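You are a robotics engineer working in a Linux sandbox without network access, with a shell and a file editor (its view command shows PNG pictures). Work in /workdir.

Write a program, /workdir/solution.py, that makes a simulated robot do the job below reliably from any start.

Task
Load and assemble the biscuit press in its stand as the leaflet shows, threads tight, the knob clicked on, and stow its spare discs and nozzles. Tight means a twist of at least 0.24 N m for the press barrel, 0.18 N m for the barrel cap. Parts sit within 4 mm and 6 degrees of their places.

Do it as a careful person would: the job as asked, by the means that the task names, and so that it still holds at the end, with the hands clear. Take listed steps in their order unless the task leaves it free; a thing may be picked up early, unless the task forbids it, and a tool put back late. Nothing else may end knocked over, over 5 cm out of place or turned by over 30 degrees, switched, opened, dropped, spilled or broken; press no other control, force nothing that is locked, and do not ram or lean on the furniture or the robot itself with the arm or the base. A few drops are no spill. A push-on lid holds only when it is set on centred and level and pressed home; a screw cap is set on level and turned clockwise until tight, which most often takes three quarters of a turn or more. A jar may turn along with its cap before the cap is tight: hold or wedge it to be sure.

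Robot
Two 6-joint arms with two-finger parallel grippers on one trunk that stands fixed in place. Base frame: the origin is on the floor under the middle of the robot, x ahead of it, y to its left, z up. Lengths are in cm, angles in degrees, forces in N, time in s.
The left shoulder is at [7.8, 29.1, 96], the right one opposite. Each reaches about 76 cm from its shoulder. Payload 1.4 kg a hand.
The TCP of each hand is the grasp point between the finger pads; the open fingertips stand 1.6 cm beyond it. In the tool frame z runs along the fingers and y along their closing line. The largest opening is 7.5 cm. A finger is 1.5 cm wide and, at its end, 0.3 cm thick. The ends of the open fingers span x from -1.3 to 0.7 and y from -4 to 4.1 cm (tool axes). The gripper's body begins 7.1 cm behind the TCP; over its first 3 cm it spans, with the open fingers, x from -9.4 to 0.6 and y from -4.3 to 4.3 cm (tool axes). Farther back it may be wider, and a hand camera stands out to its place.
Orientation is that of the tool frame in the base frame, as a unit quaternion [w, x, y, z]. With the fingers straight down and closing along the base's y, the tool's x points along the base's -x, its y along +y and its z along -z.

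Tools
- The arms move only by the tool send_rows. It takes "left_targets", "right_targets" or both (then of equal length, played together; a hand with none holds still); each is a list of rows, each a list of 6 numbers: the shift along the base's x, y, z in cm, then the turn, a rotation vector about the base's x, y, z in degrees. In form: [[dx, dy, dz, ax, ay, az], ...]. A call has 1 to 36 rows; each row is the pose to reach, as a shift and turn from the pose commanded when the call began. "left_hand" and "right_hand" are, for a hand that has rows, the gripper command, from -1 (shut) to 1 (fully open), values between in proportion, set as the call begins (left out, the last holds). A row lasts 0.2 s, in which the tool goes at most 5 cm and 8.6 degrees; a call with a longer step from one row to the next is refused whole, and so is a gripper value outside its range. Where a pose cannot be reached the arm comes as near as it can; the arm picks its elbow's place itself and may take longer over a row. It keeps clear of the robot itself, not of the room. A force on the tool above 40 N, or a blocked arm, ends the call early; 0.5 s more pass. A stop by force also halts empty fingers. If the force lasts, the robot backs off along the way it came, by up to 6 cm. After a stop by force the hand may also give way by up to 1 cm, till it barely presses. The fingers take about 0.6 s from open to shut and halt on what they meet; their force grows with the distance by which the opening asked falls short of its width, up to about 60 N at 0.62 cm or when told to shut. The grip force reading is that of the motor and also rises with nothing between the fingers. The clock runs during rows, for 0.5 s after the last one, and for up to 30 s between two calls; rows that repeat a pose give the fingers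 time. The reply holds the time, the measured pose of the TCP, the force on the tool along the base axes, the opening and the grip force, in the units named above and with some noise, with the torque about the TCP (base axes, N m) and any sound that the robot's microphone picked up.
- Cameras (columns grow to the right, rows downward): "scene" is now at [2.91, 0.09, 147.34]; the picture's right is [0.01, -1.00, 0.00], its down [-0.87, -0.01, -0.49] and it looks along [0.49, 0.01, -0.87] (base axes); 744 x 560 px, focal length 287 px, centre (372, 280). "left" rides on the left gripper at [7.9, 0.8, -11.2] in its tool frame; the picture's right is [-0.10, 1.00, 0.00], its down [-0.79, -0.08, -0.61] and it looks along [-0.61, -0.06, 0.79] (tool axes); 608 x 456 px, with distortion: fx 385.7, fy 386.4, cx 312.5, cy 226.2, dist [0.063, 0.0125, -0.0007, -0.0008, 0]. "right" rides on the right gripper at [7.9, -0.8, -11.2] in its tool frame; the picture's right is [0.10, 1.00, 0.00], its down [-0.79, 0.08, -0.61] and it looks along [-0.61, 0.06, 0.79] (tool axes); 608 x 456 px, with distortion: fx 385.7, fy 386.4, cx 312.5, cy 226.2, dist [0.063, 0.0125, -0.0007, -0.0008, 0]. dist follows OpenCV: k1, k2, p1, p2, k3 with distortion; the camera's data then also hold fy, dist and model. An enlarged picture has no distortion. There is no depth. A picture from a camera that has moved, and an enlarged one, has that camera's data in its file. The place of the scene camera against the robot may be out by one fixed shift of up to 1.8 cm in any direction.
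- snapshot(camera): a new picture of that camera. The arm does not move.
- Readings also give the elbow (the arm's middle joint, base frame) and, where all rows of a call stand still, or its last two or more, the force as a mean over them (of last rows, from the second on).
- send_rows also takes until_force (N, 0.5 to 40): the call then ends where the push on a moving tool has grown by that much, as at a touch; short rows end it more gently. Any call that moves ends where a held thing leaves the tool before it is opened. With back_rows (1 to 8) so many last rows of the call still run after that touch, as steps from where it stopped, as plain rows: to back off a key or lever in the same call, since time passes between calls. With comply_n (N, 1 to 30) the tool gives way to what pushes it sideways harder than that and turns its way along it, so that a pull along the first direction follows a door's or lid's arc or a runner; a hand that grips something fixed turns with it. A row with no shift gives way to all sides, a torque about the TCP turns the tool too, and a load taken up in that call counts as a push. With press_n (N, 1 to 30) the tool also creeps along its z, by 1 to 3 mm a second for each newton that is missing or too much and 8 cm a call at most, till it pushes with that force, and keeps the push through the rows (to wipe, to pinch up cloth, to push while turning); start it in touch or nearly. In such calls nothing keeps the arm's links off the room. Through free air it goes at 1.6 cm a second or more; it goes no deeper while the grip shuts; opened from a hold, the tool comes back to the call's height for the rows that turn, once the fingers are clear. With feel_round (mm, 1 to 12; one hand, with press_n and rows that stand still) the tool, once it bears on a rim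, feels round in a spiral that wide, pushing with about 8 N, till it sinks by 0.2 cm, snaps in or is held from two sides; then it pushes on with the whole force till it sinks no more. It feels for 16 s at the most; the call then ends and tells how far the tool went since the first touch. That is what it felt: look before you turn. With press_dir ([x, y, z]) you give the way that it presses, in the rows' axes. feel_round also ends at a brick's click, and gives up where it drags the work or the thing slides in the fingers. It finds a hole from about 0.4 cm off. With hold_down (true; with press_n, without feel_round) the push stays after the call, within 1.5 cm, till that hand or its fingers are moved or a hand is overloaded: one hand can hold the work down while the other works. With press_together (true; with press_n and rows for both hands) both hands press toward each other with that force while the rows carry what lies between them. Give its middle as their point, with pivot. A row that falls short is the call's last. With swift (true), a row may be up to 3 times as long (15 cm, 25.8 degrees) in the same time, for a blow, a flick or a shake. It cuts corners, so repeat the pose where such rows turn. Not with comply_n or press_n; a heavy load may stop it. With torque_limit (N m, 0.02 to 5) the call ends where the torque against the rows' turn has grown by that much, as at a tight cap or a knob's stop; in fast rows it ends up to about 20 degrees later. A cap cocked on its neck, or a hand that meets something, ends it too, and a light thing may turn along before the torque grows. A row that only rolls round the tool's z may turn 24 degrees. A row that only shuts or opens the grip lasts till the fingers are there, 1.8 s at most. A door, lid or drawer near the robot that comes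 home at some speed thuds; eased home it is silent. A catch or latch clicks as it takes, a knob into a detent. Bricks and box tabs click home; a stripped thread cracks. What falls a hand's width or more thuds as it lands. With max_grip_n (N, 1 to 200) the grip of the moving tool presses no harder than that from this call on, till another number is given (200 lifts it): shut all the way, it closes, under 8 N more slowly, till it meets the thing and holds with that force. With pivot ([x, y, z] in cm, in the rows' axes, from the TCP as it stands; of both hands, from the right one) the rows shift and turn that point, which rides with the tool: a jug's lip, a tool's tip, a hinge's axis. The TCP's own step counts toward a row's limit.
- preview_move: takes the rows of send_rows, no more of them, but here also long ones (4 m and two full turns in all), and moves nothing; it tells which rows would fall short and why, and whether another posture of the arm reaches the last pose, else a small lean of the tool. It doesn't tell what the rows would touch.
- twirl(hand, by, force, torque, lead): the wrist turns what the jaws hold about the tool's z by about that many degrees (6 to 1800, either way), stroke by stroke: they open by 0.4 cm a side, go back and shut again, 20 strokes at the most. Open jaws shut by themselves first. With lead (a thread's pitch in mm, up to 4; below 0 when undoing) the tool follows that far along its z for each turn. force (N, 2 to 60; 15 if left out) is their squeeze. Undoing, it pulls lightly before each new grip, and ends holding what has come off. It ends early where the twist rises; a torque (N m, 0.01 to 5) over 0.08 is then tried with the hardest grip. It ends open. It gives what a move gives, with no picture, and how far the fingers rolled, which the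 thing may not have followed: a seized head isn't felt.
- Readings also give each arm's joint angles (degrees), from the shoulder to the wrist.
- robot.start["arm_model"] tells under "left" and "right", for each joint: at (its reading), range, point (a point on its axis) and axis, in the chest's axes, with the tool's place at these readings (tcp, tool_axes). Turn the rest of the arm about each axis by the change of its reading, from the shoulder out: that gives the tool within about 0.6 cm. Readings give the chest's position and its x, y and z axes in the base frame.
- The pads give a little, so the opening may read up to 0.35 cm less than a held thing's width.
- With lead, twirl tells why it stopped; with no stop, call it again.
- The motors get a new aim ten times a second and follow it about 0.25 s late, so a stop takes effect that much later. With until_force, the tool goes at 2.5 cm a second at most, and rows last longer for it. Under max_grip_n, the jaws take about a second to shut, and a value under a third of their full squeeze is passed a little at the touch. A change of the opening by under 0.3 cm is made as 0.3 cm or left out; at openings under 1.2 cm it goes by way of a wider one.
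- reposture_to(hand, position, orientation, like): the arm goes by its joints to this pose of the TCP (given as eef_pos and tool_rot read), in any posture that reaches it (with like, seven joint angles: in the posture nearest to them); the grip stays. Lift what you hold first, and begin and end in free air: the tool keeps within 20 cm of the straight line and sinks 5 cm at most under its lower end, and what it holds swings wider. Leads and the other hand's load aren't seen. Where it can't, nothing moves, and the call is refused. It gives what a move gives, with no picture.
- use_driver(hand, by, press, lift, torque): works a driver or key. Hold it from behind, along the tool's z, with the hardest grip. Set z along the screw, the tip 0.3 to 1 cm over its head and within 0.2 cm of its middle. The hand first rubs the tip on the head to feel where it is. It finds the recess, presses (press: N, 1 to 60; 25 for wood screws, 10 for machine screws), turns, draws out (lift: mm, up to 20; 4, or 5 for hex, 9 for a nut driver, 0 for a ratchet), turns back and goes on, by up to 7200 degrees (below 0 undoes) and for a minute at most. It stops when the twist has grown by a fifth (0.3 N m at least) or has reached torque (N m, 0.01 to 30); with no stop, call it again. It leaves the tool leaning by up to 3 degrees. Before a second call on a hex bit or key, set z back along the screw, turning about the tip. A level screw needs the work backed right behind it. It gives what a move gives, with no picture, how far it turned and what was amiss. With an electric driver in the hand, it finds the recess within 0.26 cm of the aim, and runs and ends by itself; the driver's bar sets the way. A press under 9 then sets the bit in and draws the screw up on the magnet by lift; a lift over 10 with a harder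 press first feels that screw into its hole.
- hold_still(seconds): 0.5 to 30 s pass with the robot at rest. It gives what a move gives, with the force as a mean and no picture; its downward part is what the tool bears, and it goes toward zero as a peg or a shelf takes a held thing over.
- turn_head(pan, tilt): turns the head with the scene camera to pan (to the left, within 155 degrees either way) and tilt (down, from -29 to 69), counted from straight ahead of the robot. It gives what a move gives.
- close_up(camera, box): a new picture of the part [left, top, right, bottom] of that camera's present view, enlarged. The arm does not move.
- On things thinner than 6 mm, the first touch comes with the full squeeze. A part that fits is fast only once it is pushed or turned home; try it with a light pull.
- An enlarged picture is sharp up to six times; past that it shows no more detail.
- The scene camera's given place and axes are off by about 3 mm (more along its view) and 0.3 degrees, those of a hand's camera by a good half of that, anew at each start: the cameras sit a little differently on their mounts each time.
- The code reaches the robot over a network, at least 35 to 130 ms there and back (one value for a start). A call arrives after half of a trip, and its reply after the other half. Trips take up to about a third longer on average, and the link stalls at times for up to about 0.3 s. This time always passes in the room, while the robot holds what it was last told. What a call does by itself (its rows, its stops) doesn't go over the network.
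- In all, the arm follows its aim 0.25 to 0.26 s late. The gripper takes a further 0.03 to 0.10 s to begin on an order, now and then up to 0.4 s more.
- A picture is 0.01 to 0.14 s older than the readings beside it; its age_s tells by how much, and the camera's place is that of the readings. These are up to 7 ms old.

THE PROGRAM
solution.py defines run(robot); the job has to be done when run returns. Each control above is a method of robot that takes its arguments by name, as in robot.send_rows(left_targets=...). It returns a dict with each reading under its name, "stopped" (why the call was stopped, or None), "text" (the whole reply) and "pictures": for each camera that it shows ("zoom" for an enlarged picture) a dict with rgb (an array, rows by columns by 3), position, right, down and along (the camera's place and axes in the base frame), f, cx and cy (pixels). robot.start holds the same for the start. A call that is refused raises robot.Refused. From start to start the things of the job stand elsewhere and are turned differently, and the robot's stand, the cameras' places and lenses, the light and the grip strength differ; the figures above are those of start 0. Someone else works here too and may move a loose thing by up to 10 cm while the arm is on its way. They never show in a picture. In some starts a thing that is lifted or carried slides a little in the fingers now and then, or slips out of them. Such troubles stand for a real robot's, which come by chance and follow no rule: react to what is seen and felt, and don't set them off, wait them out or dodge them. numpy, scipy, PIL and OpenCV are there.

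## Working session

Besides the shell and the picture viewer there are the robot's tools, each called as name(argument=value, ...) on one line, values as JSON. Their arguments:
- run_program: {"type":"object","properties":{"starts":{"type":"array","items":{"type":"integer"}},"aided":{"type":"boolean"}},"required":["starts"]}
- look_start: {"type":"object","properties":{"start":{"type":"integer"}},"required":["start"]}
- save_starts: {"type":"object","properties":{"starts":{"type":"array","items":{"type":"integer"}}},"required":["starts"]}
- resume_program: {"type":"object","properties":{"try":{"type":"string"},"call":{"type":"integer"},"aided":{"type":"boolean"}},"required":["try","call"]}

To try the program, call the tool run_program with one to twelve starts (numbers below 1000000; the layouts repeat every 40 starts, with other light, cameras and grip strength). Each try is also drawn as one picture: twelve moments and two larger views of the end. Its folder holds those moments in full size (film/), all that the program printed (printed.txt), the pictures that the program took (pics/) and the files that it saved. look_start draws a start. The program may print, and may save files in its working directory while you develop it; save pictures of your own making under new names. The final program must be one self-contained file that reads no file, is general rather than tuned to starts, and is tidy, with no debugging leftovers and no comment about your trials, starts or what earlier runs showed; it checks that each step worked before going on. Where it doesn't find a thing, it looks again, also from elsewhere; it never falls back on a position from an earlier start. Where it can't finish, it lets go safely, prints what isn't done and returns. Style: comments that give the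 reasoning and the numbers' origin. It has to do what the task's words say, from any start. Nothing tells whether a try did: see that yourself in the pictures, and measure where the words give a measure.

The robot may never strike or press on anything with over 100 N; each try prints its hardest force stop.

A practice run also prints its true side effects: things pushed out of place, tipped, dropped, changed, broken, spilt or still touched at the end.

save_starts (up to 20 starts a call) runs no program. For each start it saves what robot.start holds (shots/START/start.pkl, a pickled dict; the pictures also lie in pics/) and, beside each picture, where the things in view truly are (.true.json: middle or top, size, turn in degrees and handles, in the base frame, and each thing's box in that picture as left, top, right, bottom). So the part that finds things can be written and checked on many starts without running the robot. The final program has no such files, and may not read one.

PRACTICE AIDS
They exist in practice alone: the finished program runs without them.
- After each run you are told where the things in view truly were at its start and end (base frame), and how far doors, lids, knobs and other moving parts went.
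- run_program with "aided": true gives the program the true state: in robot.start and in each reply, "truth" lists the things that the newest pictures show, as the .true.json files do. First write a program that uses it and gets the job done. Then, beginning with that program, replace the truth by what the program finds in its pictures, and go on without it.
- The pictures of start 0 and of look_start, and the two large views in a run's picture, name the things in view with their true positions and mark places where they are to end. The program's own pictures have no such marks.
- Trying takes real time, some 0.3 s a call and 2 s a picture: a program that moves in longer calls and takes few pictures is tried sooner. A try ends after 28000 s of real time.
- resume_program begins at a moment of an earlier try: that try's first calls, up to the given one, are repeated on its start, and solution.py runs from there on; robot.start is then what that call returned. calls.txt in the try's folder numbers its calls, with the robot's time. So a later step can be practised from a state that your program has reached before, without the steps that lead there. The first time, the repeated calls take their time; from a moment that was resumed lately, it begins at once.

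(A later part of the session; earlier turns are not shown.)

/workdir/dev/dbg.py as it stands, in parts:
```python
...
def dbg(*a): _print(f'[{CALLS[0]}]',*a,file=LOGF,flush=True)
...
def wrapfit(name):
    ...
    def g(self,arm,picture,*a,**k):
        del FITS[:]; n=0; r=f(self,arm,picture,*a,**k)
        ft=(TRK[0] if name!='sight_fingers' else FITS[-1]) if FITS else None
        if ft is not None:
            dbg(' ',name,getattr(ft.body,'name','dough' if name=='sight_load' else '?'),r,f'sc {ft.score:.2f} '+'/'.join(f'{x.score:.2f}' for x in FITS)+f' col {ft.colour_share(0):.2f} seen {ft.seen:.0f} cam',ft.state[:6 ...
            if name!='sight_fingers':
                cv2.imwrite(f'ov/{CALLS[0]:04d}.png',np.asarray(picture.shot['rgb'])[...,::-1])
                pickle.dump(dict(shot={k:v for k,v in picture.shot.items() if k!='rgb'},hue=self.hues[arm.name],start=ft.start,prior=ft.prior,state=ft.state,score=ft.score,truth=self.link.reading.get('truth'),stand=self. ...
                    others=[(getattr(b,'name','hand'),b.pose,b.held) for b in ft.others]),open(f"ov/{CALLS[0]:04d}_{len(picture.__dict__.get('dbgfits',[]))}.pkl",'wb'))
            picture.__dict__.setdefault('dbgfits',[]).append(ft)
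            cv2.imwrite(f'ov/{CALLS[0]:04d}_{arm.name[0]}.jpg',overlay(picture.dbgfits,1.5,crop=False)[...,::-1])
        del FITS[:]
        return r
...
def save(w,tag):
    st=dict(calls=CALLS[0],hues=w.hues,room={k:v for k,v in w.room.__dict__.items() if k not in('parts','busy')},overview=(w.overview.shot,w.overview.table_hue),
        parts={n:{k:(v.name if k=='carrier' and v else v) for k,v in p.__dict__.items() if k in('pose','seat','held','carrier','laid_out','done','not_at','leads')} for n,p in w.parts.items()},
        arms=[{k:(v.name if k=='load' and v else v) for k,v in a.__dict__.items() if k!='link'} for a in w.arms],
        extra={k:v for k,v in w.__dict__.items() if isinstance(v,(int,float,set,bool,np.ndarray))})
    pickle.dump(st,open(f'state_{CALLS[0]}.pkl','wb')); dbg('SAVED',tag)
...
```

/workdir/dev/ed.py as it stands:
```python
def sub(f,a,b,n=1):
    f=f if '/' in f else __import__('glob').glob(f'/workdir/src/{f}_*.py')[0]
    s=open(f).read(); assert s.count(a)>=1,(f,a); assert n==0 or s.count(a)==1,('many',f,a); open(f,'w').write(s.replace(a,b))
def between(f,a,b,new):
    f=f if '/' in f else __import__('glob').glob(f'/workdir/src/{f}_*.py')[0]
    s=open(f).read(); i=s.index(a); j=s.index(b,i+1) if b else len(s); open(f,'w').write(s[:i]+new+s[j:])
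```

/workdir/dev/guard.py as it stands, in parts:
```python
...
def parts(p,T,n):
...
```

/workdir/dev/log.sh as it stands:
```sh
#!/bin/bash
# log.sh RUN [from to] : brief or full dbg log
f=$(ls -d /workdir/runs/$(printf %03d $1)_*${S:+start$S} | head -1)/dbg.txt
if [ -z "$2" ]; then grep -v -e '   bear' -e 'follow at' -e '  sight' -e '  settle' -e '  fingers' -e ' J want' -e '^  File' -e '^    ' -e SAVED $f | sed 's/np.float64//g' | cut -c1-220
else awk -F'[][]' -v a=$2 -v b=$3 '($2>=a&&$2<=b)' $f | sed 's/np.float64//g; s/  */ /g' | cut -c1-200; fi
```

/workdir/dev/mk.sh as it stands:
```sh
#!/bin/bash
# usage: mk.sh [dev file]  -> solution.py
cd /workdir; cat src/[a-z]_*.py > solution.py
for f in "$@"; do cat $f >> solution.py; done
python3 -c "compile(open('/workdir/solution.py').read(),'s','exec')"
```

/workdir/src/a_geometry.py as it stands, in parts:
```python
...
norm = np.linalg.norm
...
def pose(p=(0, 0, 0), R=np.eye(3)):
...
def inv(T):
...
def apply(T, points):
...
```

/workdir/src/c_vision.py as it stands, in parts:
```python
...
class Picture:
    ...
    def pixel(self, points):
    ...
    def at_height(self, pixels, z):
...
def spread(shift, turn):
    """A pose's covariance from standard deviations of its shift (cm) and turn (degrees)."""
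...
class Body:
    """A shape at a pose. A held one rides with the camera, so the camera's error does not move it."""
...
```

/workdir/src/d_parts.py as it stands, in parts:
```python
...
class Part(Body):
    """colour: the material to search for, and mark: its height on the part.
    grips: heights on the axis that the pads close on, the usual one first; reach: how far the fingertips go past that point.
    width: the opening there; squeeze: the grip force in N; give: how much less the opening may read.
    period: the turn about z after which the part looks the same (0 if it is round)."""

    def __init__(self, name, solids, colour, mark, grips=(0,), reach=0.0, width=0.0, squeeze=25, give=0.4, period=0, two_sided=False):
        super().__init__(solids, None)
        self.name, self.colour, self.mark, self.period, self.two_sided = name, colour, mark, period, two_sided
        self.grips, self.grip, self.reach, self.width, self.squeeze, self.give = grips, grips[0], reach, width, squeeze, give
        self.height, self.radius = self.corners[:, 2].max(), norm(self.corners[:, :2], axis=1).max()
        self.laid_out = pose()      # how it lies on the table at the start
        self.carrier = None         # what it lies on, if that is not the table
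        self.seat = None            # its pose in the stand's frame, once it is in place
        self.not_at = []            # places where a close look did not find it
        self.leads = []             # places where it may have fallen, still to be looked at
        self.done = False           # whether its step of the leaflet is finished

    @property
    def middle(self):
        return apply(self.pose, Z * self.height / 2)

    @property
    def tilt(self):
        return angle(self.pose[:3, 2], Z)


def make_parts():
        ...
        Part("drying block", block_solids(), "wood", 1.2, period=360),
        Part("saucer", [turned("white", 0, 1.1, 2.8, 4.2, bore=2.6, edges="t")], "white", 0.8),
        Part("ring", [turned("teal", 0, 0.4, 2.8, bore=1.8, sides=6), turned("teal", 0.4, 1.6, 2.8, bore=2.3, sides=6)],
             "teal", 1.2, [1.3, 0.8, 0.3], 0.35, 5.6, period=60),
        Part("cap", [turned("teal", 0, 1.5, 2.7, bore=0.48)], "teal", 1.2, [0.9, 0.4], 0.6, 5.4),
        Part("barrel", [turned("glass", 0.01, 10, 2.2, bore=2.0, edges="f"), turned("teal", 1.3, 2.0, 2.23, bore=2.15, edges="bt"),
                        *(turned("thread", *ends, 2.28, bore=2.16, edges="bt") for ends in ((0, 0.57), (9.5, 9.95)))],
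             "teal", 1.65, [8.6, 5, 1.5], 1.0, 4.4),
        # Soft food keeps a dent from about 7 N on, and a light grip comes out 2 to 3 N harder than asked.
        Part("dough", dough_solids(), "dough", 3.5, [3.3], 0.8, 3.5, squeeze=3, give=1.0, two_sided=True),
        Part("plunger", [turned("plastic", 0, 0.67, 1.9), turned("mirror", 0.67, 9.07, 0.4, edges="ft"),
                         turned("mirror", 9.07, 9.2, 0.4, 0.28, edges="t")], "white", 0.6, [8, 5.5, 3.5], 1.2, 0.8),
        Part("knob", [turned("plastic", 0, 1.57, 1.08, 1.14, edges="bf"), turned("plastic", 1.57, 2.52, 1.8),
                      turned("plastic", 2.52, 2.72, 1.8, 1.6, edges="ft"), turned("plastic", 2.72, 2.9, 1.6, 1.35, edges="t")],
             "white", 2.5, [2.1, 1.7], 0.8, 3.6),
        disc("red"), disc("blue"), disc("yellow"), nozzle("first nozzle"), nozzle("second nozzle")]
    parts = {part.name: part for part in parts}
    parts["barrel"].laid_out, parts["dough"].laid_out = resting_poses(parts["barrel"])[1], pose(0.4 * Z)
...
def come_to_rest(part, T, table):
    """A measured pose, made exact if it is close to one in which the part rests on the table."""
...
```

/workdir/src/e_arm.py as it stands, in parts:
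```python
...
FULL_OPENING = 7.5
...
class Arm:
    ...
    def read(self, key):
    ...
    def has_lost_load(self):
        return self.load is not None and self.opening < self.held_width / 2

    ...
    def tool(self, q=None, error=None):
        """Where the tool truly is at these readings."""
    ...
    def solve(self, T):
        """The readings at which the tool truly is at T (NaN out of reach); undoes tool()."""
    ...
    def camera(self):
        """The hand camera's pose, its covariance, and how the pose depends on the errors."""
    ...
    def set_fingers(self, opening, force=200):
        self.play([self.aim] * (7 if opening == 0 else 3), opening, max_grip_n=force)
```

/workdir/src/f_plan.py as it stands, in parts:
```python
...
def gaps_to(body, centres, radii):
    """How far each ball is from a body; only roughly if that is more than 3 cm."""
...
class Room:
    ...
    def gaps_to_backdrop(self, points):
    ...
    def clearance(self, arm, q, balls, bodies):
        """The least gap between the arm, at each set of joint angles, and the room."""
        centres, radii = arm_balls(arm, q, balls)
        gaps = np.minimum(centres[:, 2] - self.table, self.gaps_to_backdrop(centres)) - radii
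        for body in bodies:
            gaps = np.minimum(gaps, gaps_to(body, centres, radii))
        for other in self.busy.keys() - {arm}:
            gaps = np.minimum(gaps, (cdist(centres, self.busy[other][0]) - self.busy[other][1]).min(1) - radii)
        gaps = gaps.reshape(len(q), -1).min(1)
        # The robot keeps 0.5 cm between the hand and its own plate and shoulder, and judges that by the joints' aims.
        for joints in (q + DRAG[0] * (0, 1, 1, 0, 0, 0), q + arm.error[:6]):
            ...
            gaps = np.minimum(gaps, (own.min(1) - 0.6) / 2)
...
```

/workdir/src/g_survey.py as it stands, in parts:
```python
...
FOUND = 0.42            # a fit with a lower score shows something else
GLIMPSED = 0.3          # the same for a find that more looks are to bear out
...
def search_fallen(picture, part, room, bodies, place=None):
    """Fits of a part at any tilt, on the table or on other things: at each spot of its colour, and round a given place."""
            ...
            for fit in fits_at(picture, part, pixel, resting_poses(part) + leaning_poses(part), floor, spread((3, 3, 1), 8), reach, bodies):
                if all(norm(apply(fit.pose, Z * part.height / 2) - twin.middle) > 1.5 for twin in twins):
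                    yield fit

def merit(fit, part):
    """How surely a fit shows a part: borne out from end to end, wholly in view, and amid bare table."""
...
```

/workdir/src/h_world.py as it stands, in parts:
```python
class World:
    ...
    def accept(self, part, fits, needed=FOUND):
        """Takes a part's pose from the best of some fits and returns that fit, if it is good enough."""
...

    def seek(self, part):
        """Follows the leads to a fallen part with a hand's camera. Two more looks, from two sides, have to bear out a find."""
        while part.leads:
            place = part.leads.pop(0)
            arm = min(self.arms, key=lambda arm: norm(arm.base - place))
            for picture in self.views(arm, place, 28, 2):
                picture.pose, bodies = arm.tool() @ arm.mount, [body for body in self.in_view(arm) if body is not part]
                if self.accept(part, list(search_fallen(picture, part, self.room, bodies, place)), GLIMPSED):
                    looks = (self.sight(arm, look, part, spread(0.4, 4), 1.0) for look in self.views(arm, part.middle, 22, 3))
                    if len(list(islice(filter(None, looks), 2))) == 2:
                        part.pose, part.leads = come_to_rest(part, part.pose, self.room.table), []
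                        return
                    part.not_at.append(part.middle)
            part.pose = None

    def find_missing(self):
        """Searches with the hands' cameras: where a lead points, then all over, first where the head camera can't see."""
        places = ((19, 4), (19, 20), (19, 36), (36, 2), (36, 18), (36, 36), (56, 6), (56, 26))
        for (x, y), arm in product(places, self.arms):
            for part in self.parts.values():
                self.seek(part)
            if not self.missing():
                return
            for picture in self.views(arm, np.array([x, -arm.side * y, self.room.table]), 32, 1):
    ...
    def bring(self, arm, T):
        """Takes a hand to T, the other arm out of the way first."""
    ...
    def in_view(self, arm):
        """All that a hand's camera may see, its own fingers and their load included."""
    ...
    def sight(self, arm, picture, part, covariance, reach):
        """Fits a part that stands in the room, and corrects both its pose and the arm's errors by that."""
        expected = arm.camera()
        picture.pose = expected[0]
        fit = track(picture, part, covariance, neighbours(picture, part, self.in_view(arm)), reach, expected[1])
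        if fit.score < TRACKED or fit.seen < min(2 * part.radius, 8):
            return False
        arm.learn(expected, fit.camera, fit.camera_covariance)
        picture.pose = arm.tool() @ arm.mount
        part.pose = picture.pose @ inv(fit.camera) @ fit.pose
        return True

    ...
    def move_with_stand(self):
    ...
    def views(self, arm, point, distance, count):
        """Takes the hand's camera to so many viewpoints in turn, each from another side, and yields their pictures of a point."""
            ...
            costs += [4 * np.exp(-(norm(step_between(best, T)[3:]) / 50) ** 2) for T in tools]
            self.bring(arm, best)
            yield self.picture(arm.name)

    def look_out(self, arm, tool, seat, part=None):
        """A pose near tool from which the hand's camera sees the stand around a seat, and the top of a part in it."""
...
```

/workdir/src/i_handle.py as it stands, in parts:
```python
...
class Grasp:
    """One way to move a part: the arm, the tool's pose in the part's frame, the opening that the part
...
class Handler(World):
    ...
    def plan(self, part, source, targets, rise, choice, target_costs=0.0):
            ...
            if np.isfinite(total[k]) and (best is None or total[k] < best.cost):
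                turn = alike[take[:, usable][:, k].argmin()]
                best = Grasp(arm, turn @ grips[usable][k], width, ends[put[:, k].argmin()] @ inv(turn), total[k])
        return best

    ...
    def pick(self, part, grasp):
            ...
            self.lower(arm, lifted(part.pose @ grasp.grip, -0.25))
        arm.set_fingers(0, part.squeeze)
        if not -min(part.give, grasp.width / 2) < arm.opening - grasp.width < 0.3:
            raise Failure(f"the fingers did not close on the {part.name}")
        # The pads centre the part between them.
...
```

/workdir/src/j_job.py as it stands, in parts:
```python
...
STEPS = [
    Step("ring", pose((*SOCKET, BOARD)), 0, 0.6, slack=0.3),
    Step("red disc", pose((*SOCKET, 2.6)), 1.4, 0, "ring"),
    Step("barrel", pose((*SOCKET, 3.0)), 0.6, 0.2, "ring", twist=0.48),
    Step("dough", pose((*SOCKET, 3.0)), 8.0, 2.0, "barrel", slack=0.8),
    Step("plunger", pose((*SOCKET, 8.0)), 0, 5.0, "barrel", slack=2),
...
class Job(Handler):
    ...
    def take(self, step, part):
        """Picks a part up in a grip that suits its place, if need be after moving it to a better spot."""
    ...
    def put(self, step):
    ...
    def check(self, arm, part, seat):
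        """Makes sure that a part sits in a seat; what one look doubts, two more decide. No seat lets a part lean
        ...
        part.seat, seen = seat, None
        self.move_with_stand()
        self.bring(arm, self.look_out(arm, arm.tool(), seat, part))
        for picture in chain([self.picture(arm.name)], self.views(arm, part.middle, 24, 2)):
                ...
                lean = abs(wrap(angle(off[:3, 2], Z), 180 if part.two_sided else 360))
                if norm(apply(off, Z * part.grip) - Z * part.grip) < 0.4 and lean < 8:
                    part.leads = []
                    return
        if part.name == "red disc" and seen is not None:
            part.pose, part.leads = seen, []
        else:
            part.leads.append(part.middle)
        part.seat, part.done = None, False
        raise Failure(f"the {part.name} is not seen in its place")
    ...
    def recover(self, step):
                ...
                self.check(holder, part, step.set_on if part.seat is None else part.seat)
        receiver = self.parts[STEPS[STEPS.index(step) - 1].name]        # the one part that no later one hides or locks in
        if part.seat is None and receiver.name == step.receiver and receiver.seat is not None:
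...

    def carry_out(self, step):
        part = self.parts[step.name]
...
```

```bash
cd /workdir && python3 - <<'E'
exec(open('/workdir/dev/ed.py').read())
# dough grip by position
sub('d','''    width: the opening there; squeeze: the grip force in N; give: how much less the opening may read.
''','''    width: the opening there; shut: the opening that is asked for, and squeeze: the most force in N to get there.
''')
sub('d',"squeeze=25, give=0.4, period=0","shut=0.0, squeeze=25, period=0")
sub('d',"self.grips, self.grip, self.reach, self.width, self.squeeze, self.give = grips, grips[0], reach, width, squeeze, give","self.grips, self.grip, self.reach, self.width, self.shut, self.squeeze = grips, grips[0], reach, width, shut, squeeze")
sub('d','''        # Soft food keeps a dent from about 7 N on, and a light grip comes out 2 to 3 N harder than asked.
''','''        # Soft food keeps a dent from about 7 N on. A force limit alone is overshot; this opening makes some 5.5 N.
''')
sub('d',"squeeze=3, give=1.0,","shut=2.7, squeeze=7,")
sub('e',"return self.load is not None and self.opening < self.held_width / 2","return self.load is not None and (self.opening < self.held_width / 2 or self.read(\"finger_force\") < 1)")
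sub('e',"(7 if opening == 0 else 3)","(7 if opening == 0 or force < 8 else 3)")
sub('i','''        arm.set_fingers(0, part.squeeze)
        if not -min(part.give, grasp.width / 2) < arm.opening - grasp.width < 0.3:
''','''        arm.set_fingers(part.shut, part.squeeze)
        # The pads give, so the opening reads up to 0.35 cm less than the width.
        if arm.read("finger_force") < 2 or not (part.shut or max(grasp.width - 0.4, grasp.width / 2)) - 0.1 * bool(part.shut) < arm.opening < grasp.width + 0.3:
''')
sub('i','''        if arm.read("finger_force") < 2 or not (part.shut or max(grasp.width - 0.4, grasp.width / 2)) - 0.1 * bool(part.shut) < arm.opening < grasp.width + 0.3:
''','''        least = 0 if part.shut else max(grasp.width - 0.4, grasp.width / 2)
        if arm.read("finger_force") < 2 or not least < arm.opening < grasp.width + 0.3:
''')
# shorter carries
sub('i','''                turn = alike[take[:, usable][:, k].argmin()]
                best = Grasp(arm, turn @ grips[usable][k], width, ends[put[:, k].argmin()] @ inv(turn), total[k])
''','''                grip = grips[usable][k]
                swings = np.nan_to_num(cdist(arm.solve(sources @ grip), arm.solve(ends @ grip)))        # among equals, the shortest way
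                pairs = take[:, usable][:, k, None] + put[:, k] + 0.001 * swings
                first, last = np.unravel_index(pairs.argmin(), pairs.shape)
                best = Grasp(arm, alike[first] @ grip, width, ends[last] @ inv(alike[first]), total[k])
''')
# check
sub('j',"if norm(apply(off, Z * part.grip) - Z * part.grip) < 0.4 and lean < 8:\n                    part.leads = []","shift = apply(off, Z * part.height / 2) - Z * part.height / 2\n                if norm(shift * (1, 1, 0.5 if part.name == \"barrel\" else 1)) < 0.4 and lean < 8:      # clear walls show their height poorly\n                    part.leads, part.ghost = [], None")
sub('j',"            part.leads.append(part.middle)\n        part.seat, part.done","            part.leads, part.ghost = part.leads + [part.middle], Body(part.solids, part.pose)\n        part.seat, part.done")
sub('j',"            part.pose, part.leads = seen, []","            part.pose, part.leads, part.ghost = seen, [], None")
sub('d',"        self.done = False ","        self.ghost = None           # a body where it may still be, to keep clear of until it is found\n        self.done = False ")
sub('f',"        for body in bodies:\n            gaps = np.minimum(gaps, gaps_to(","        for body in bodies + [part.ghost for part in self.parts.values() if part.ghost]:\n            gaps = np.minimum(gaps, gaps_to(")
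sub('h',"part.pose, part.leads = come_to_rest(part, part.pose, self.room.table), []","part.pose, part.leads, part.ghost = come_to_rest(part, part.pose, self.room.table), [], None")
sub('h',"            self.bring(arm, best)\n","            self.bring(arm, best)\n            if not arm.load and arm.opening < FULL_OPENING - 1:\n                arm.set_fingers(FULL_OPENING)\n")
between('j',"        receiver = self.parts[STEPS[STEPS.index(step) - 1].name]","    def carry_out",'''        before = STEPS[STEPS.index(step) - 1]       # the one part that no later one hides or locks in
        receiver = self.parts[before.name]
        if part.seat is None and before.name == step.receiver and not before.twist and receiver.seat is not None:
            with suppress(Failure):
                self.check(holder, receiver, receiver.seat)

''')
E
S=7 dev/log.sh 52 485 900 | grep -e fallen -e SEEK -e PRINT -e look_round -e "sight plunger" | cut -c1-230 | head -50
```

```text
[487] PRINT At the plunger: test drop.
[495] fallen plunger 4s [((0.61), (0.85), [58.1, 6.0, 75.9], 121), ((0.52), (0.66), [58.9, 3.7, 74.9], 95), ((0.46), (0.57), [56.7, -18.4, 77.6], 58)]
[495] fallen plunger 4s [((0.76), (0.76), [46.8, 37.3, 75.0], 101), ((0.76), (0.76), [46.8, 37.3, 75.0], 101), ((0.67), (0.67), [46.5, 37.2, 75.3], 68)]
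[495] fallen plunger 3s [((0.37), (0.46), [57.8, -19.4, 76.1], 140), ((0.37), (0.43), [57.3, -18.2, 76.3], 78), ((0.34), (0.5), [62.1, -13.1, 77.2], 56)]
[495] fallen plunger 3s [((0.75), (0.75), [46.9, 37.4, 74.8], 101), ((0.74), (0.74), [46.8, 37.4, 74.9], 101), ((0.74), (0.74), [46.8, 37.4, 74.9], 101)]
[495] look_round {'stand': [50, 4, 76], 'drying': [52, -21, 75], 'saucer': [36, 13, 74], 'cap': [50, 40, 74], 'plunge': [47, 37, 75], 'knob': [40, 45, 75], 'blue d': [50, -24, 77], 'yellow': [55, -24,
[499] fallen plunger 7s [((0.31), (0.48), [58.2, 6.6, 76.6], 139), ((0.25), (0.32), [52.7, 13.2, 79.1], 15), ((0.24), (0.37), [61.4, 12.2, 74.6], 100)]
[501] sight plunger True sc 0.46 0.46/0.43 col 0.79 seen 6 cam [-0.03 0.02 -0.02 0.02 0.02 0. ] body [ 0.2 -0.16 0.17 -1.67 -0.71 -1.18]
[503] sight plunger True sc 0.47 0.47/0.37 col 0.76 seen 5 cam [ 0.05 0.02 0.04 -0.01 -0. 0.03] body [-0.32 -0.14 -0.29 1.29 -3.46 -2.19]
[503] SEEK plunger [[51.0, 14.0, 76.0], [47.0, 37.0, 75.0]] -> ([58.5, 6.2, 76.5], 'tilt', 138, 'hd', 60) 7s lunger[46.2, 37.4, 74.2]y46t100 r knob[39.7, 44.5, 74.4]y19t0
[506] sight plunger False sc 0.11 0.11/0.06 col 0.40 seen 25 cam [ 0.03 -0. 0.15 -0.02 0.02 0.02] body [-0.77 0.03 -0.03 -1.12 0.12 -8.52]
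[508] sight plunger True sc 0.50 0.37/0.50 col 0.85 seen 9 cam [ 0.03 -0.06 -0. -0.08 0.04 -0. ] body [-0.94 2.63 -0. 2.11 -1.82 -4.1 ]
[510] sight plunger False sc 0.10 0.10/0.10 col 0.43 seen 29 cam [ 0.04 -0.06 -0.1 -0.01 0.04 0.02] body [-0.09 0.19 0.02 1.49 -1.73 -6.1 ]
[513] sight plunger False sc 0.15 0.15/0.11 col 0.42 seen 32 cam [ 0.03 -0.07 -0.04 0.03 0. 0.02] body [-0.1 0.21 0.01 -0.5 0.18 -2.54]
[521] PRINT At the plunger: the fingers did not close on the plunger.
[533] look_round {'stand': [50, 4, 76], 'drying': [52, -21, 75], 'saucer': [36, 13, 74], 'cap': [50, 40, 74], 'plunge': [58, 9, 77], 'knob': [40, 45, 75], 'blue d': [50, -24, 77], 'yellow': [55, -24, 
[537] fallen plunger 8s [((0.77), (0.83), [61.6, 14.1, 73.6], 97), ((0.76), (0.81), [61.7, 14.0, 73.5], 88), ((0.36), (0.55), [58.8, -5.9, 75.6], 122)]
[539] sight plunger True sc 0.51 0.51/0.38 col 0.77 seen 32 cam [-0.07 0.04 0.1 -0. 0.01 -0.01] body [ 0.42 -0.2 -0.63 -1.46 0.14 -0.91]
[541] sight plunger True sc 0.33 0.25/0.33 col 0.66 seen 31 cam [ 0.1 0.13 -0.06 0.11 -0.07 0.11] body [-0.88 -0.9 0.51 0.9 0.16 1.95]
[541] SEEK plunger [[58.0, 9.0, 77.0]] -> ([61.0, 13.0, 73.4], 'tilt', 97, 'hd', 82) 9s lunger[46.2, 37.4, 74.2]y46t100 r knob[39.7, 44.5, 74.4]y19t0
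[541] PRINT At the plunger: no hand can take the plunger where it lies.
[548] look_round {'stand': [50, 4, 76], 'drying': [52, -21, 75], 'saucer': [36, 13, 74], 'cap': [50, 40, 74], 'plunge': [61, 13, 73], 'knob': [40, 45, 75], 'blue d': [50, -24, 77], 'yellow': [55, -24,
[552] fallen plunger 14s [((0.59), (0.83), [58.6, 3.8, 76.4], 70), ((0.36), (0.53), [59.7, 2.0, 75.1], 103), ((0.35), (0.51), [59.6, 2.0, 75.1], 106)]
[554] sight plunger True sc 0.30 0.30/0.30 col 0.70 seen 18 cam [ 0. -0. -0. -0.02 0.01 0.01] body [-0.01 0.03 0.02 2.02 -1.16 -1.23]
[556] sight plunger False sc 0.19 0.08/0.19 col 0.69 seen 38 cam [-0.15 0.08 -0. 0.01 0.08 0.04] body [ 0.99 -0.54 -0.04 3.86 0.45 5.5 ]
[558] sight plunger False sc 0.21 0.21/0.24 col 0.66 seen 38 cam [ 0.07 -0.01 0. -0. -0.03 -0.04] body [-0.43 0.13 -0.04 0.28 -0.31 -0.22]
[560] fallen plunger 8s [((0.34), (0.38), [60.7, 13.5, 75.1], 86), ((0.33), (0.4), [48.3, 9.5, 80.8], 6), ((0.32), (0.34), [60.4, 13.7, 75.5], 86)]
[562] sight plunger True sc 0.37 0.37/0.38 col 0.78 seen 37 cam [-0.02 0.03 0.02 0.01 0.01 0.01] body [ 0.15 -0.19 -0.09 2.2 -0.73 2.53]
[564] sight plunger True sc 0.26 0.26/0.20 col 0.70 seen 32 cam [ 0.01 0.03 0. 0. -0.01 -0.01] body [-0.04 -0.16 -0.03 1.18 -0.26 3.17]
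[564] SEEK plunger [[61.0, 13.0, 73.0]] -> ([61.2, 13.0, 74.7], 'tilt', 90, 'hd', -105) 23s lunger[46.2, 37.4, 74.2]y46t100 r knob[39.7, 44.5, 74.4]y19t0
[564] PRINT At the plunger: no hand can take the plunger where it lies.
[571] look_round {'stand': [50, 4, 76], 'drying': [52, -21, 75], 'saucer': [36, 13, 74], 'cap': [50, 40, 74], 'plunge': [61, 13, 75], 'knob': [40, 45, 75], 'blue d': [50, -24, 77], 'yellow': [55, -24,
[575] fallen plunger 13s [((0.31), (0.52), [59.7, 2.5, 75.1], 101), ((0.3), (0.32), [53.2, 11.7, 86.0], 102), ((0.23), (0.33), [64.7, 14.4, 74.9], 101)]
[577] sight plunger True sc 0.41 0.31/0.41 col 0.76 seen 34 cam [-0.15 -0.12 0.12 -0.14 -0.02 -0.08] body [ 0.78 0.88 -0.8 4.77 -0.63 1.3 ]
[579] sight plunger True sc 0.74 0.74/0.75 col 0.88 seen 11 cam [-0.02 -0.03 0.03 -0.03 -0. -0.01] body [ 0.09 0.19 -0.25 -0.31 -0.09 -1.08]
[579] SEEK plunger [[61.0, 13.0, 75.0]] -> ([60.6, 3.6, 74.8], 'tilt', 100, 'hd', 79) 14s lunger[46.2, 37.4, 74.2]y46t100 r knob[39.7, 44.5, 74.4]y19t0
[579] PRINT At the plunger: no hand can take the plunger where it lies.
[590] look_round {'stand': [50, 4, 76], 'drying': [52, -21, 75], 'saucer': [36, 13, 74], 'cap': [50, 40, 74], 'plunge': [61, 4, 75], 'knob': [40, 45, 75], 'blue d': [50, -24, 77], 'yellow': [55, -24, 
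[594] fallen plunger 7s [((0.32), (0.65), [58.3, 12.8, 77.5], 101), ((0.32), (0.65), [58.2, 12.8, 77.6], 101), ((0.28), (0.4), [58.2, -12.5, 76.1], 139)]
[596] sight plunger True sc 0.34 0.19/0.34 col 0.73 seen 16 cam [-0.11 0.07 -0.04 0.02 0.09 0.01] body [ 0.76 -0.44 0.35 -0.99 -2.16 9.89]
[598] sight plunger False sc 0.19 0.19/0.18 col 0.67 seen 31 cam [-0.01 -0. -0.02 -0. 0.01 0.01] body [ 0.08 0.02 0.13 -0.93 -0.16 -0.51]
[600] sight plunger False sc 0.14 0.14/0.12 col 0.42 seen 30 cam [-0. 0. 0.03 0.01 -0.01 0.02] body [-0.03 -0.02 -0.17 -0.3 0.33 -2.49]
[602] fallen plunger 11s [((0.59), (0.84), [62.5, 11.7, 73.3], 105), ((0.58), (0.83), [62.5, 11.7, 73.3], 105), ((0.28), (0.5), [53.2, 7.8, 78.7], 103)]
[604] sight plunger True sc 0.30 0.30/0.28 col 0.51 seen 31 cam [ 0.04 -0.03 0.02 0.01 -0.02 0.02] body [-0.25 0.13 -0.14 -1.78 0.59 -4.21]
[606] sight plunger True sc 0.29 0.29/0.30 col 0.52 seen 32 cam [-0.01 -0.01 -0. 0. 0. 0.01] body [ 0.05 0.05 0.01 -1.25 0.15 -1.87]
[606] SEEK plunger [[61.0, 4.0, 75.0]] -> ([61.8, 11.7, 73.4], 'tilt', 102, 'hd', -77) 19s lunger[46.2, 37.4, 74.2]y46t100 r knob[39.7, 44.5, 74.4]y19t0
[606] PRINT At the plunger: no hand can take the plunger where it lies.
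[610] PRINT Not done: plunger, cap, knob, blue disc, yellow disc, first nozzle, second nozzle.
```

```bash
cd /workdir && for s in 1 6 7; do echo == $s; grep -e SEEK runs/052_start$s/dbg.txt | sed 's/np.float64//g' | cut -c1-220 | head -14; done; cat dev/lib.py | head -70
```

```text
== 1
[52] SEEK ring [[44.0, 12.0, 76.0], [44.0, 11.0, 75.0]] -> ([44.3, 10.5, 74.6], 'tilt', 0, 'hd', -17) 23s d ring[43.8, 10.0, 73.8]y-147t0
[122] SEEK red disc [[51.0, -9.0, 76.0], [49.0, -8.0, 76.0]] -> ([49.0, -8.1, 76.7], 'tilt', 15, 'hd', 142) 6s n disc[48.2, -8.8, 76.0]y78t164 n disc[43.5, -27.8, 76.4]y-76t93 n disc[39.2, -28.9, 76.4]y-76t93
[143] SEEK red disc [[49.0, -8.0, 77.0]] -> ([48.9, -7.9, 77.0], 'tilt', 22, 'hd', 135) 12s n disc[48.2, -8.8, 76.0]y78t164 n disc[43.5, -27.8, 76.4]y-76t93 n disc[39.2, -28.9, 76.4]y-76t93
[395] SEEK barrel [[51.0, 4.0, 82.0]] -> None 29s barrel[50.7, 3.5, 81.0]y-86t0 el cap[41.2, 34.7, 73.7]y164t0
[402] SEEK dough [[37.0, -0.0, 76.0], [36.0, -6.0, 75.0]] -> ([36.1, -6.2, 75.6], 'tilt', 90, 'hd', -100) 11s h roll[35.4, -7.0, 74.7]y171t92
[466] SEEK dough [[36.0, -6.0, 76.0]] -> ([36.1, -6.2, 75.6], 'tilt', 90, 'hd', -99) 11s h roll[35.4, -7.0, 74.7]y171t92
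[529] SEEK dough [[36.0, -6.0, 76.0]] -> ([36.1, -6.2, 75.6], 'tilt', 90, 'hd', 80) 14s h roll[35.4, -7.0, 74.7]y171t92
[592] SEEK dough [[36.0, -6.0, 76.0]] -> ([36.1, -6.3, 75.6], 'tilt', 90, 'hd', -100) 13s h roll[35.4, -7.0, 74.7]y171t92
[655] SEEK dough [[36.0, -6.0, 76.0]] -> ([36.0, -6.3, 75.6], 'tilt', 90, 'hd', 80) 12s h roll[35.4, -7.0, 74.7]y171t92
[718] SEEK dough [[36.0, -6.0, 76.0]] -> ([36.1, -6.4, 75.6], 'tilt', 90, 'hd', -100) 11s h roll[35.4, -7.0, 74.7]y171t92
== 6
[88] SEEK red disc [[44.0, -2.0, 75.0], [42.0, -0.0, 74.0]] -> ([42.5, -0.1, 73.8], 'tilt', 21, 'hd', 99) 4s n disc[42.1, 1.0, 73.9]y-101t19 n disc[45.9, -11.0, 76.4]y-90t93 n disc[41.5, -11.0, 76.4]y-90t93
[156] SEEK barrel [[51.0, 31.0, 75.0], [50.0, 37.0, 75.0]] -> ([50.0, 37.5, 75.9], 'tilt', 102, 'hd', 93) 9s barrel[49.4, 38.2, 76.2]y155t102 el cap[50.5, 33.1, 73.7]y-45t0
== 7
[52] SEEK ring [[54.0, 26.0, 76.0], [53.0, 24.0, 74.0]] -> ([53.0, 24.5, 74.4], 'tilt', 0, 'hd', 95) 21s d ring[52.6, 24.2, 73.8]y77t0
[120] SEEK red disc [[55.0, -14.0, 76.0], [57.0, -13.0, 74.0]] -> ([56.7, -12.7, 74.4], 'tilt', 16, 'hd', -172) 5s n disc[56.3, -12.9, 73.9]y-86t162 n disc[53.9, -23.8, 76.4]y-81t93 n disc[49.6, -24.5, 76.4]y-81t93
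[353] SEEK dough [[50.0, 10.0, 76.0], [50.0, 9.0, 79.0]] -> ([51.1, 9.4, 88.1], 'tilt', 36, 'hd', -7) 38s h roll[50.4, 9.2, 87.3]y-75t38
[410] SEEK dough [[51.0, 16.0, 76.0], [49.0, 17.0, 74.0]] -> ([47.7, 16.9, 75.4], 'tilt', 90, 'hd', 17) 7s h roll[47.3, 16.8, 74.7]y106t92
[503] SEEK plunger [[51.0, 14.0, 76.0], [47.0, 37.0, 75.0]] -> ([58.5, 6.2, 76.5], 'tilt', 138, 'hd', 60) 7s lunger[46.2, 37.4, 74.2]y46t100 r knob[39.7, 44.5, 74.4]y19t0
[541] SEEK plunger [[58.0, 9.0, 77.0]] -> ([61.0, 13.0, 73.4], 'tilt', 97, 'hd', 82) 9s lunger[46.2, 37.4, 74.2]y46t100 r knob[39.7, 44.5, 74.4]y19t0
[564] SEEK plunger [[61.0, 13.0, 73.0]] -> ([61.2, 13.0, 74.7], 'tilt', 90, 'hd', -105) 23s lunger[46.2, 37.4, 74.2]y46t100 r knob[39.7, 44.5, 74.4]y19t0
[579] SEEK plunger [[61.0, 13.0, 75.0]] -> ([60.6, 3.6, 74.8], 'tilt', 100, 'hd', 79) 14s lunger[46.2, 37.4, 74.2]y46t100 r knob[39.7, 44.5, 74.4]y19t0
[606] SEEK plunger [[61.0, 4.0, 75.0]] -> ([61.8, 11.7, 73.4], 'tilt', 102, 'hd', -77) 19s lunger[46.2, 37.4, 74.2]y46t100 r knob[39.7, 44.5, 74.4]y19t0
import glob,pickle,sys,time,json
for _f in sorted(glob.glob('/workdir/src/[a-z]_*.py')): exec(compile(open(_f).read(),_f,'exec'))
sys.path.insert(0,'/workdir/dev')
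from mont import mont
np.set_printoptions(precision=2,suppress=True,linewidth=200)
exec(open('/workdir/dev/draw.py').read())
class Fake:
    def __init__(s,n): s.start=pickle.load(open(f'/workdir/shots/{n}/start.pkl','rb'))
def load_log(n): return pickle.load(open(glob.glob(f'/workdir/runs/{n:03d}_*')[0]+'/log.pkl','rb'))
def load_fit(path):
    d=pickle.load(open(path,'rb')); run=path.split('/ov/')[0]; n=int(path.split('/')[-1][:4])
    fs=[f'{run}/ov/{n:04d}.png']
    shot=dict(d['shot'],rgb=cv2.imread(fs[0])[...,::-1].copy()); pic=Picture(shot,d['hue']); pic.pose=d['start'][0]
    def body(nm,T,held):
        b=Body(finger_solids(d['opening']),T) if nm=='hand' else make_parts()[nm]; b.pose=T; b.held=held; return b
    C=np.linalg.inv(d['prior'])
    return d,Fit(pic,body(d['name'],d['start'][1],d['held']),C[6:,6:],[body(*o) for o in d['others']],C[:6,:6])
def layout(n):
    T={}
    for c in ('scene','left','right'):
        for t in json.load(open(f'/workdir/shots/{n}/pics/000_{c}.true.json'))['things']:
            T[(t['name'],tuple(t['centre']))]=t
    return list(T.values())
def stand_of(n):
    t=[t for t in layout(n) if t['name']=='press stand']
    return upright((*t[0]['centre'][:2],73),t[0]['yaw']) if t else None
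def from_state(path,n=0):
    j=Job(Fake(n)); st=pickle.load(open(path,'rb')); j.room.__dict__.update(st['room']); j.hues=st['hues']
    for k,d in st['parts'].items(): j.parts[k].__dict__.update(d); j.parts[k].carrier=j.parts.get(d['carrier'])
    for a,d in zip(j.arms,st['arms']): a.__dict__.update(d); a.load=j.parts[d['load']] if d['load'] else None
    return j
```

```bash
cd /workdir && python3 - <<'E'
import cv2,numpy as np,glob
fs=[glob.glob(f'runs/052_start7/ov/{n}*.jpg')[0] for n in ('0499_f','0537_f','0539','0579')]
ims=[cv2.resize(cv2.imread(f),(640,480)) for f in fs]
cv2.imwrite('view/m.png',np.vstack([np.hstack(ims[:2]),np.hstack(ims[2:])]))
E
```

```text
(no output)
```

View /workdir/view/m.png

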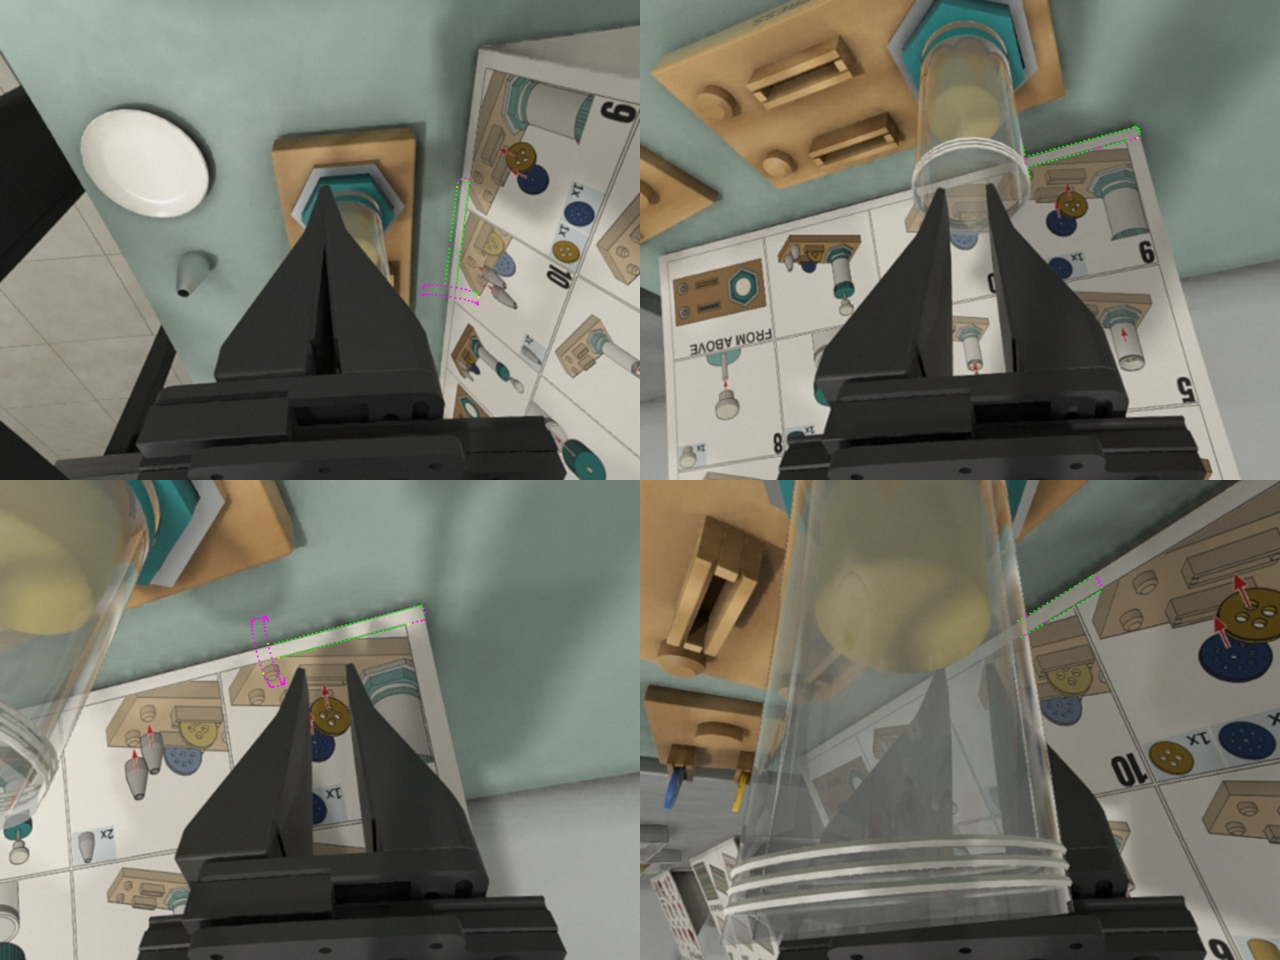

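```bash
cd /workdir && python3 - <<'E'
exec(open('/workdir/dev/ed.py').read())
between('h',"    def seek(self, part):","    def find_missing",'''    def seek(self, part):
        """Follows the leads to a fallen part with a hand's camera. Two more looks, from two sides, have to bear out
        a find; unless they do so clearly, the other leads are followed too and the best find counts."""
        if not part.leads:
            return
        best, found = GLIMPSED * 0.7, None
        while part.leads and best < FOUND:
            place = part.leads.pop(0)
            arm = min(self.arms, key=lambda arm: norm(arm.base - place))
            for picture in self.views(arm, place, 28, 2):
                picture.pose, bodies = arm.tool() @ arm.mount, [body for body in self.in_view(arm) if body is not part]
                if self.accept(part, list(search_fallen(picture, part, self.room, bodies, place)), GLIMPSED):
                    looks = (self.sight(arm, look, part, spread(0.4, 4), 1.0) for look in self.views(arm, part.middle, 22, 3))
                    merits = [merit(fit, part) for fit in islice(filter(None, looks), 2)]
                    if len(merits) == 2 and np.mean(merits) > best:
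                        best, found = np.mean(merits), come_to_rest(part, part.pose, self.room.table)
                        break
                    part.not_at.append(part.middle)
            part.pose = found
        if found is not None:
            part.leads, part.ghost = [], None

''')
sub('h','''and corrects both its pose and the arm's errors by that."""''','''and corrects both its pose and the arm's errors by that.
        Returns the fit, or None if the part is not seen there."""''')
sub('h','''min(2 * part.radius, 8):
            return False''','''min(2 * part.radius, 8):
            return None''')
sub('h','''        part.pose = picture.pose @ inv(fit.camera) @ fit.pose
        return True''','''        part.pose = picture.pose @ inv(fit.camera) @ fit.pose
        return fit''')
sub('h','''        self.move_with_stand()
        return found''','''        self.move_with_stand()
        return found is not None''')
sub('h','''                part.leads.append(part.middle)
            elif part.pose[0, 3]''','''                part.leads, part.pose, part.ghost = part.leads + [part.middle], None, Body(part.solids, part.pose)
            elif part.pose[0, 3]''')
sub('g','''                if all(norm(apply(fit.pose, Z * part.height / 2) - twin.middle) > 1.5 for twin in twins):
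''','''                middle = apply(fit.pose, Z * part.height / 2)
                behind = picture.at_height(picture.pixel([middle]), room.table)[0]      # a leaflet's margin looks like a rod
                if all(norm(middle - twin.middle) > 1.5 for twin in twins) and (part.name != "plunger" or room.gaps_to_backdrop(behind) > 2):
''')
sub('/workdir/dev/dbg.py',"""'?'),r,f'sc""","""'?'),bool(r),f'sc""")
sub('/workdir/dev/dbg.py',"result=(r,ft","result=(bool(r),ft")
sub('/workdir/dev/dbg.py',"'not_at','leads')","'not_at','leads')")
E
grep -n "self.sight(\|sight_loose(" src/*.py | cut -c1-170; grep -n "laid_out" src/*.py | cut -c1-160
```

```text
src/h_world.py:133:                    looks = (self.sight(arm, look, part, spread(0.4, 4), 1.0) for look in self.views(arm, part.middle, 22, 3))
src/h_world.py:208:        found = self.sight(arm, picture, self.stand, spread((shift, shift, 0.01), (0.01, 0.01, 4 * shift)), reach)
src/h_world.py:217:            self.sight(arm, picture, part, spread((0.1, 0.1, 0.3), 0.3), 0.6)
src/i_handle.py:120:    def sight_loose(self, arm, picture, part, shift, reach):
src/i_handle.py:123:        found = self.sight(arm, picture, part, lying(shift, 8, 0.3 if part.tilt < 5 or part.name == "barrel" else 2), reach)
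src/i_handle.py:135:            return self.sight_loose(arm, self.picture(arm.name), part, shift, reach)
src/i_handle.py:139:            if not any(self.sight_loose(arm, picture, part, 1.0, 2.5) for picture in self.views(arm, part.middle, 24, 2)):
src/i_handle.py:145:        self.sight_loose(arm, self.picture(arm.name), part, 0.3, 0.8)
src/i_handle.py:199:                if self.sight(arm, picture, receiver, spread((0.05, 0.05, 0.03), (0.8, 0.8, 1) if receiver.name == "plunger" else 0.3), 0.4):
src/j_job.py:144:            self.sight(arm, picture, self.parts["cap"], spread(0.05, 0.3), 0.4)
src/j_job.py:295:        return part.pose if self.sight(arm, picture, part, spread(0.25, lean), 0.6) else None
src/d_parts.py:77:        self.laid_out = pose()      # how it lies on the table at the start
src/d_parts.py:121:    parts["barrel"].laid_out, parts["dough"].laid_out = resting_poses(parts["barrel"])[1], pose(0.4 * Z)
src/d_parts.py:123:        parts[name].laid_out = None
src/g_survey.py:83:        for fit in fits_at(picture, part, pixel, [part.laid_out], room.table, doubt, reach, bodies):
src/h_world.py:44:            part.carrier.pose = part.pose @ inv(part.laid_out)
src/h_world.py:50:        if part.laid_out is not None:
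src/h_world.py:109:            if part.laid_out is None:       # it may lie any way, which takes a close look to tell
src/h_world.py:156:                part.laid_out = None
src/i_handle.py:158:        part.held, part.seat, part.carrier, part.laid_out = True, None, None, None
```

```bash
cd /workdir && cp -r src /tmp/src_056 && dev/mk.sh dev/dbg.py dev/exp11.py
```

```text
(no output)
```

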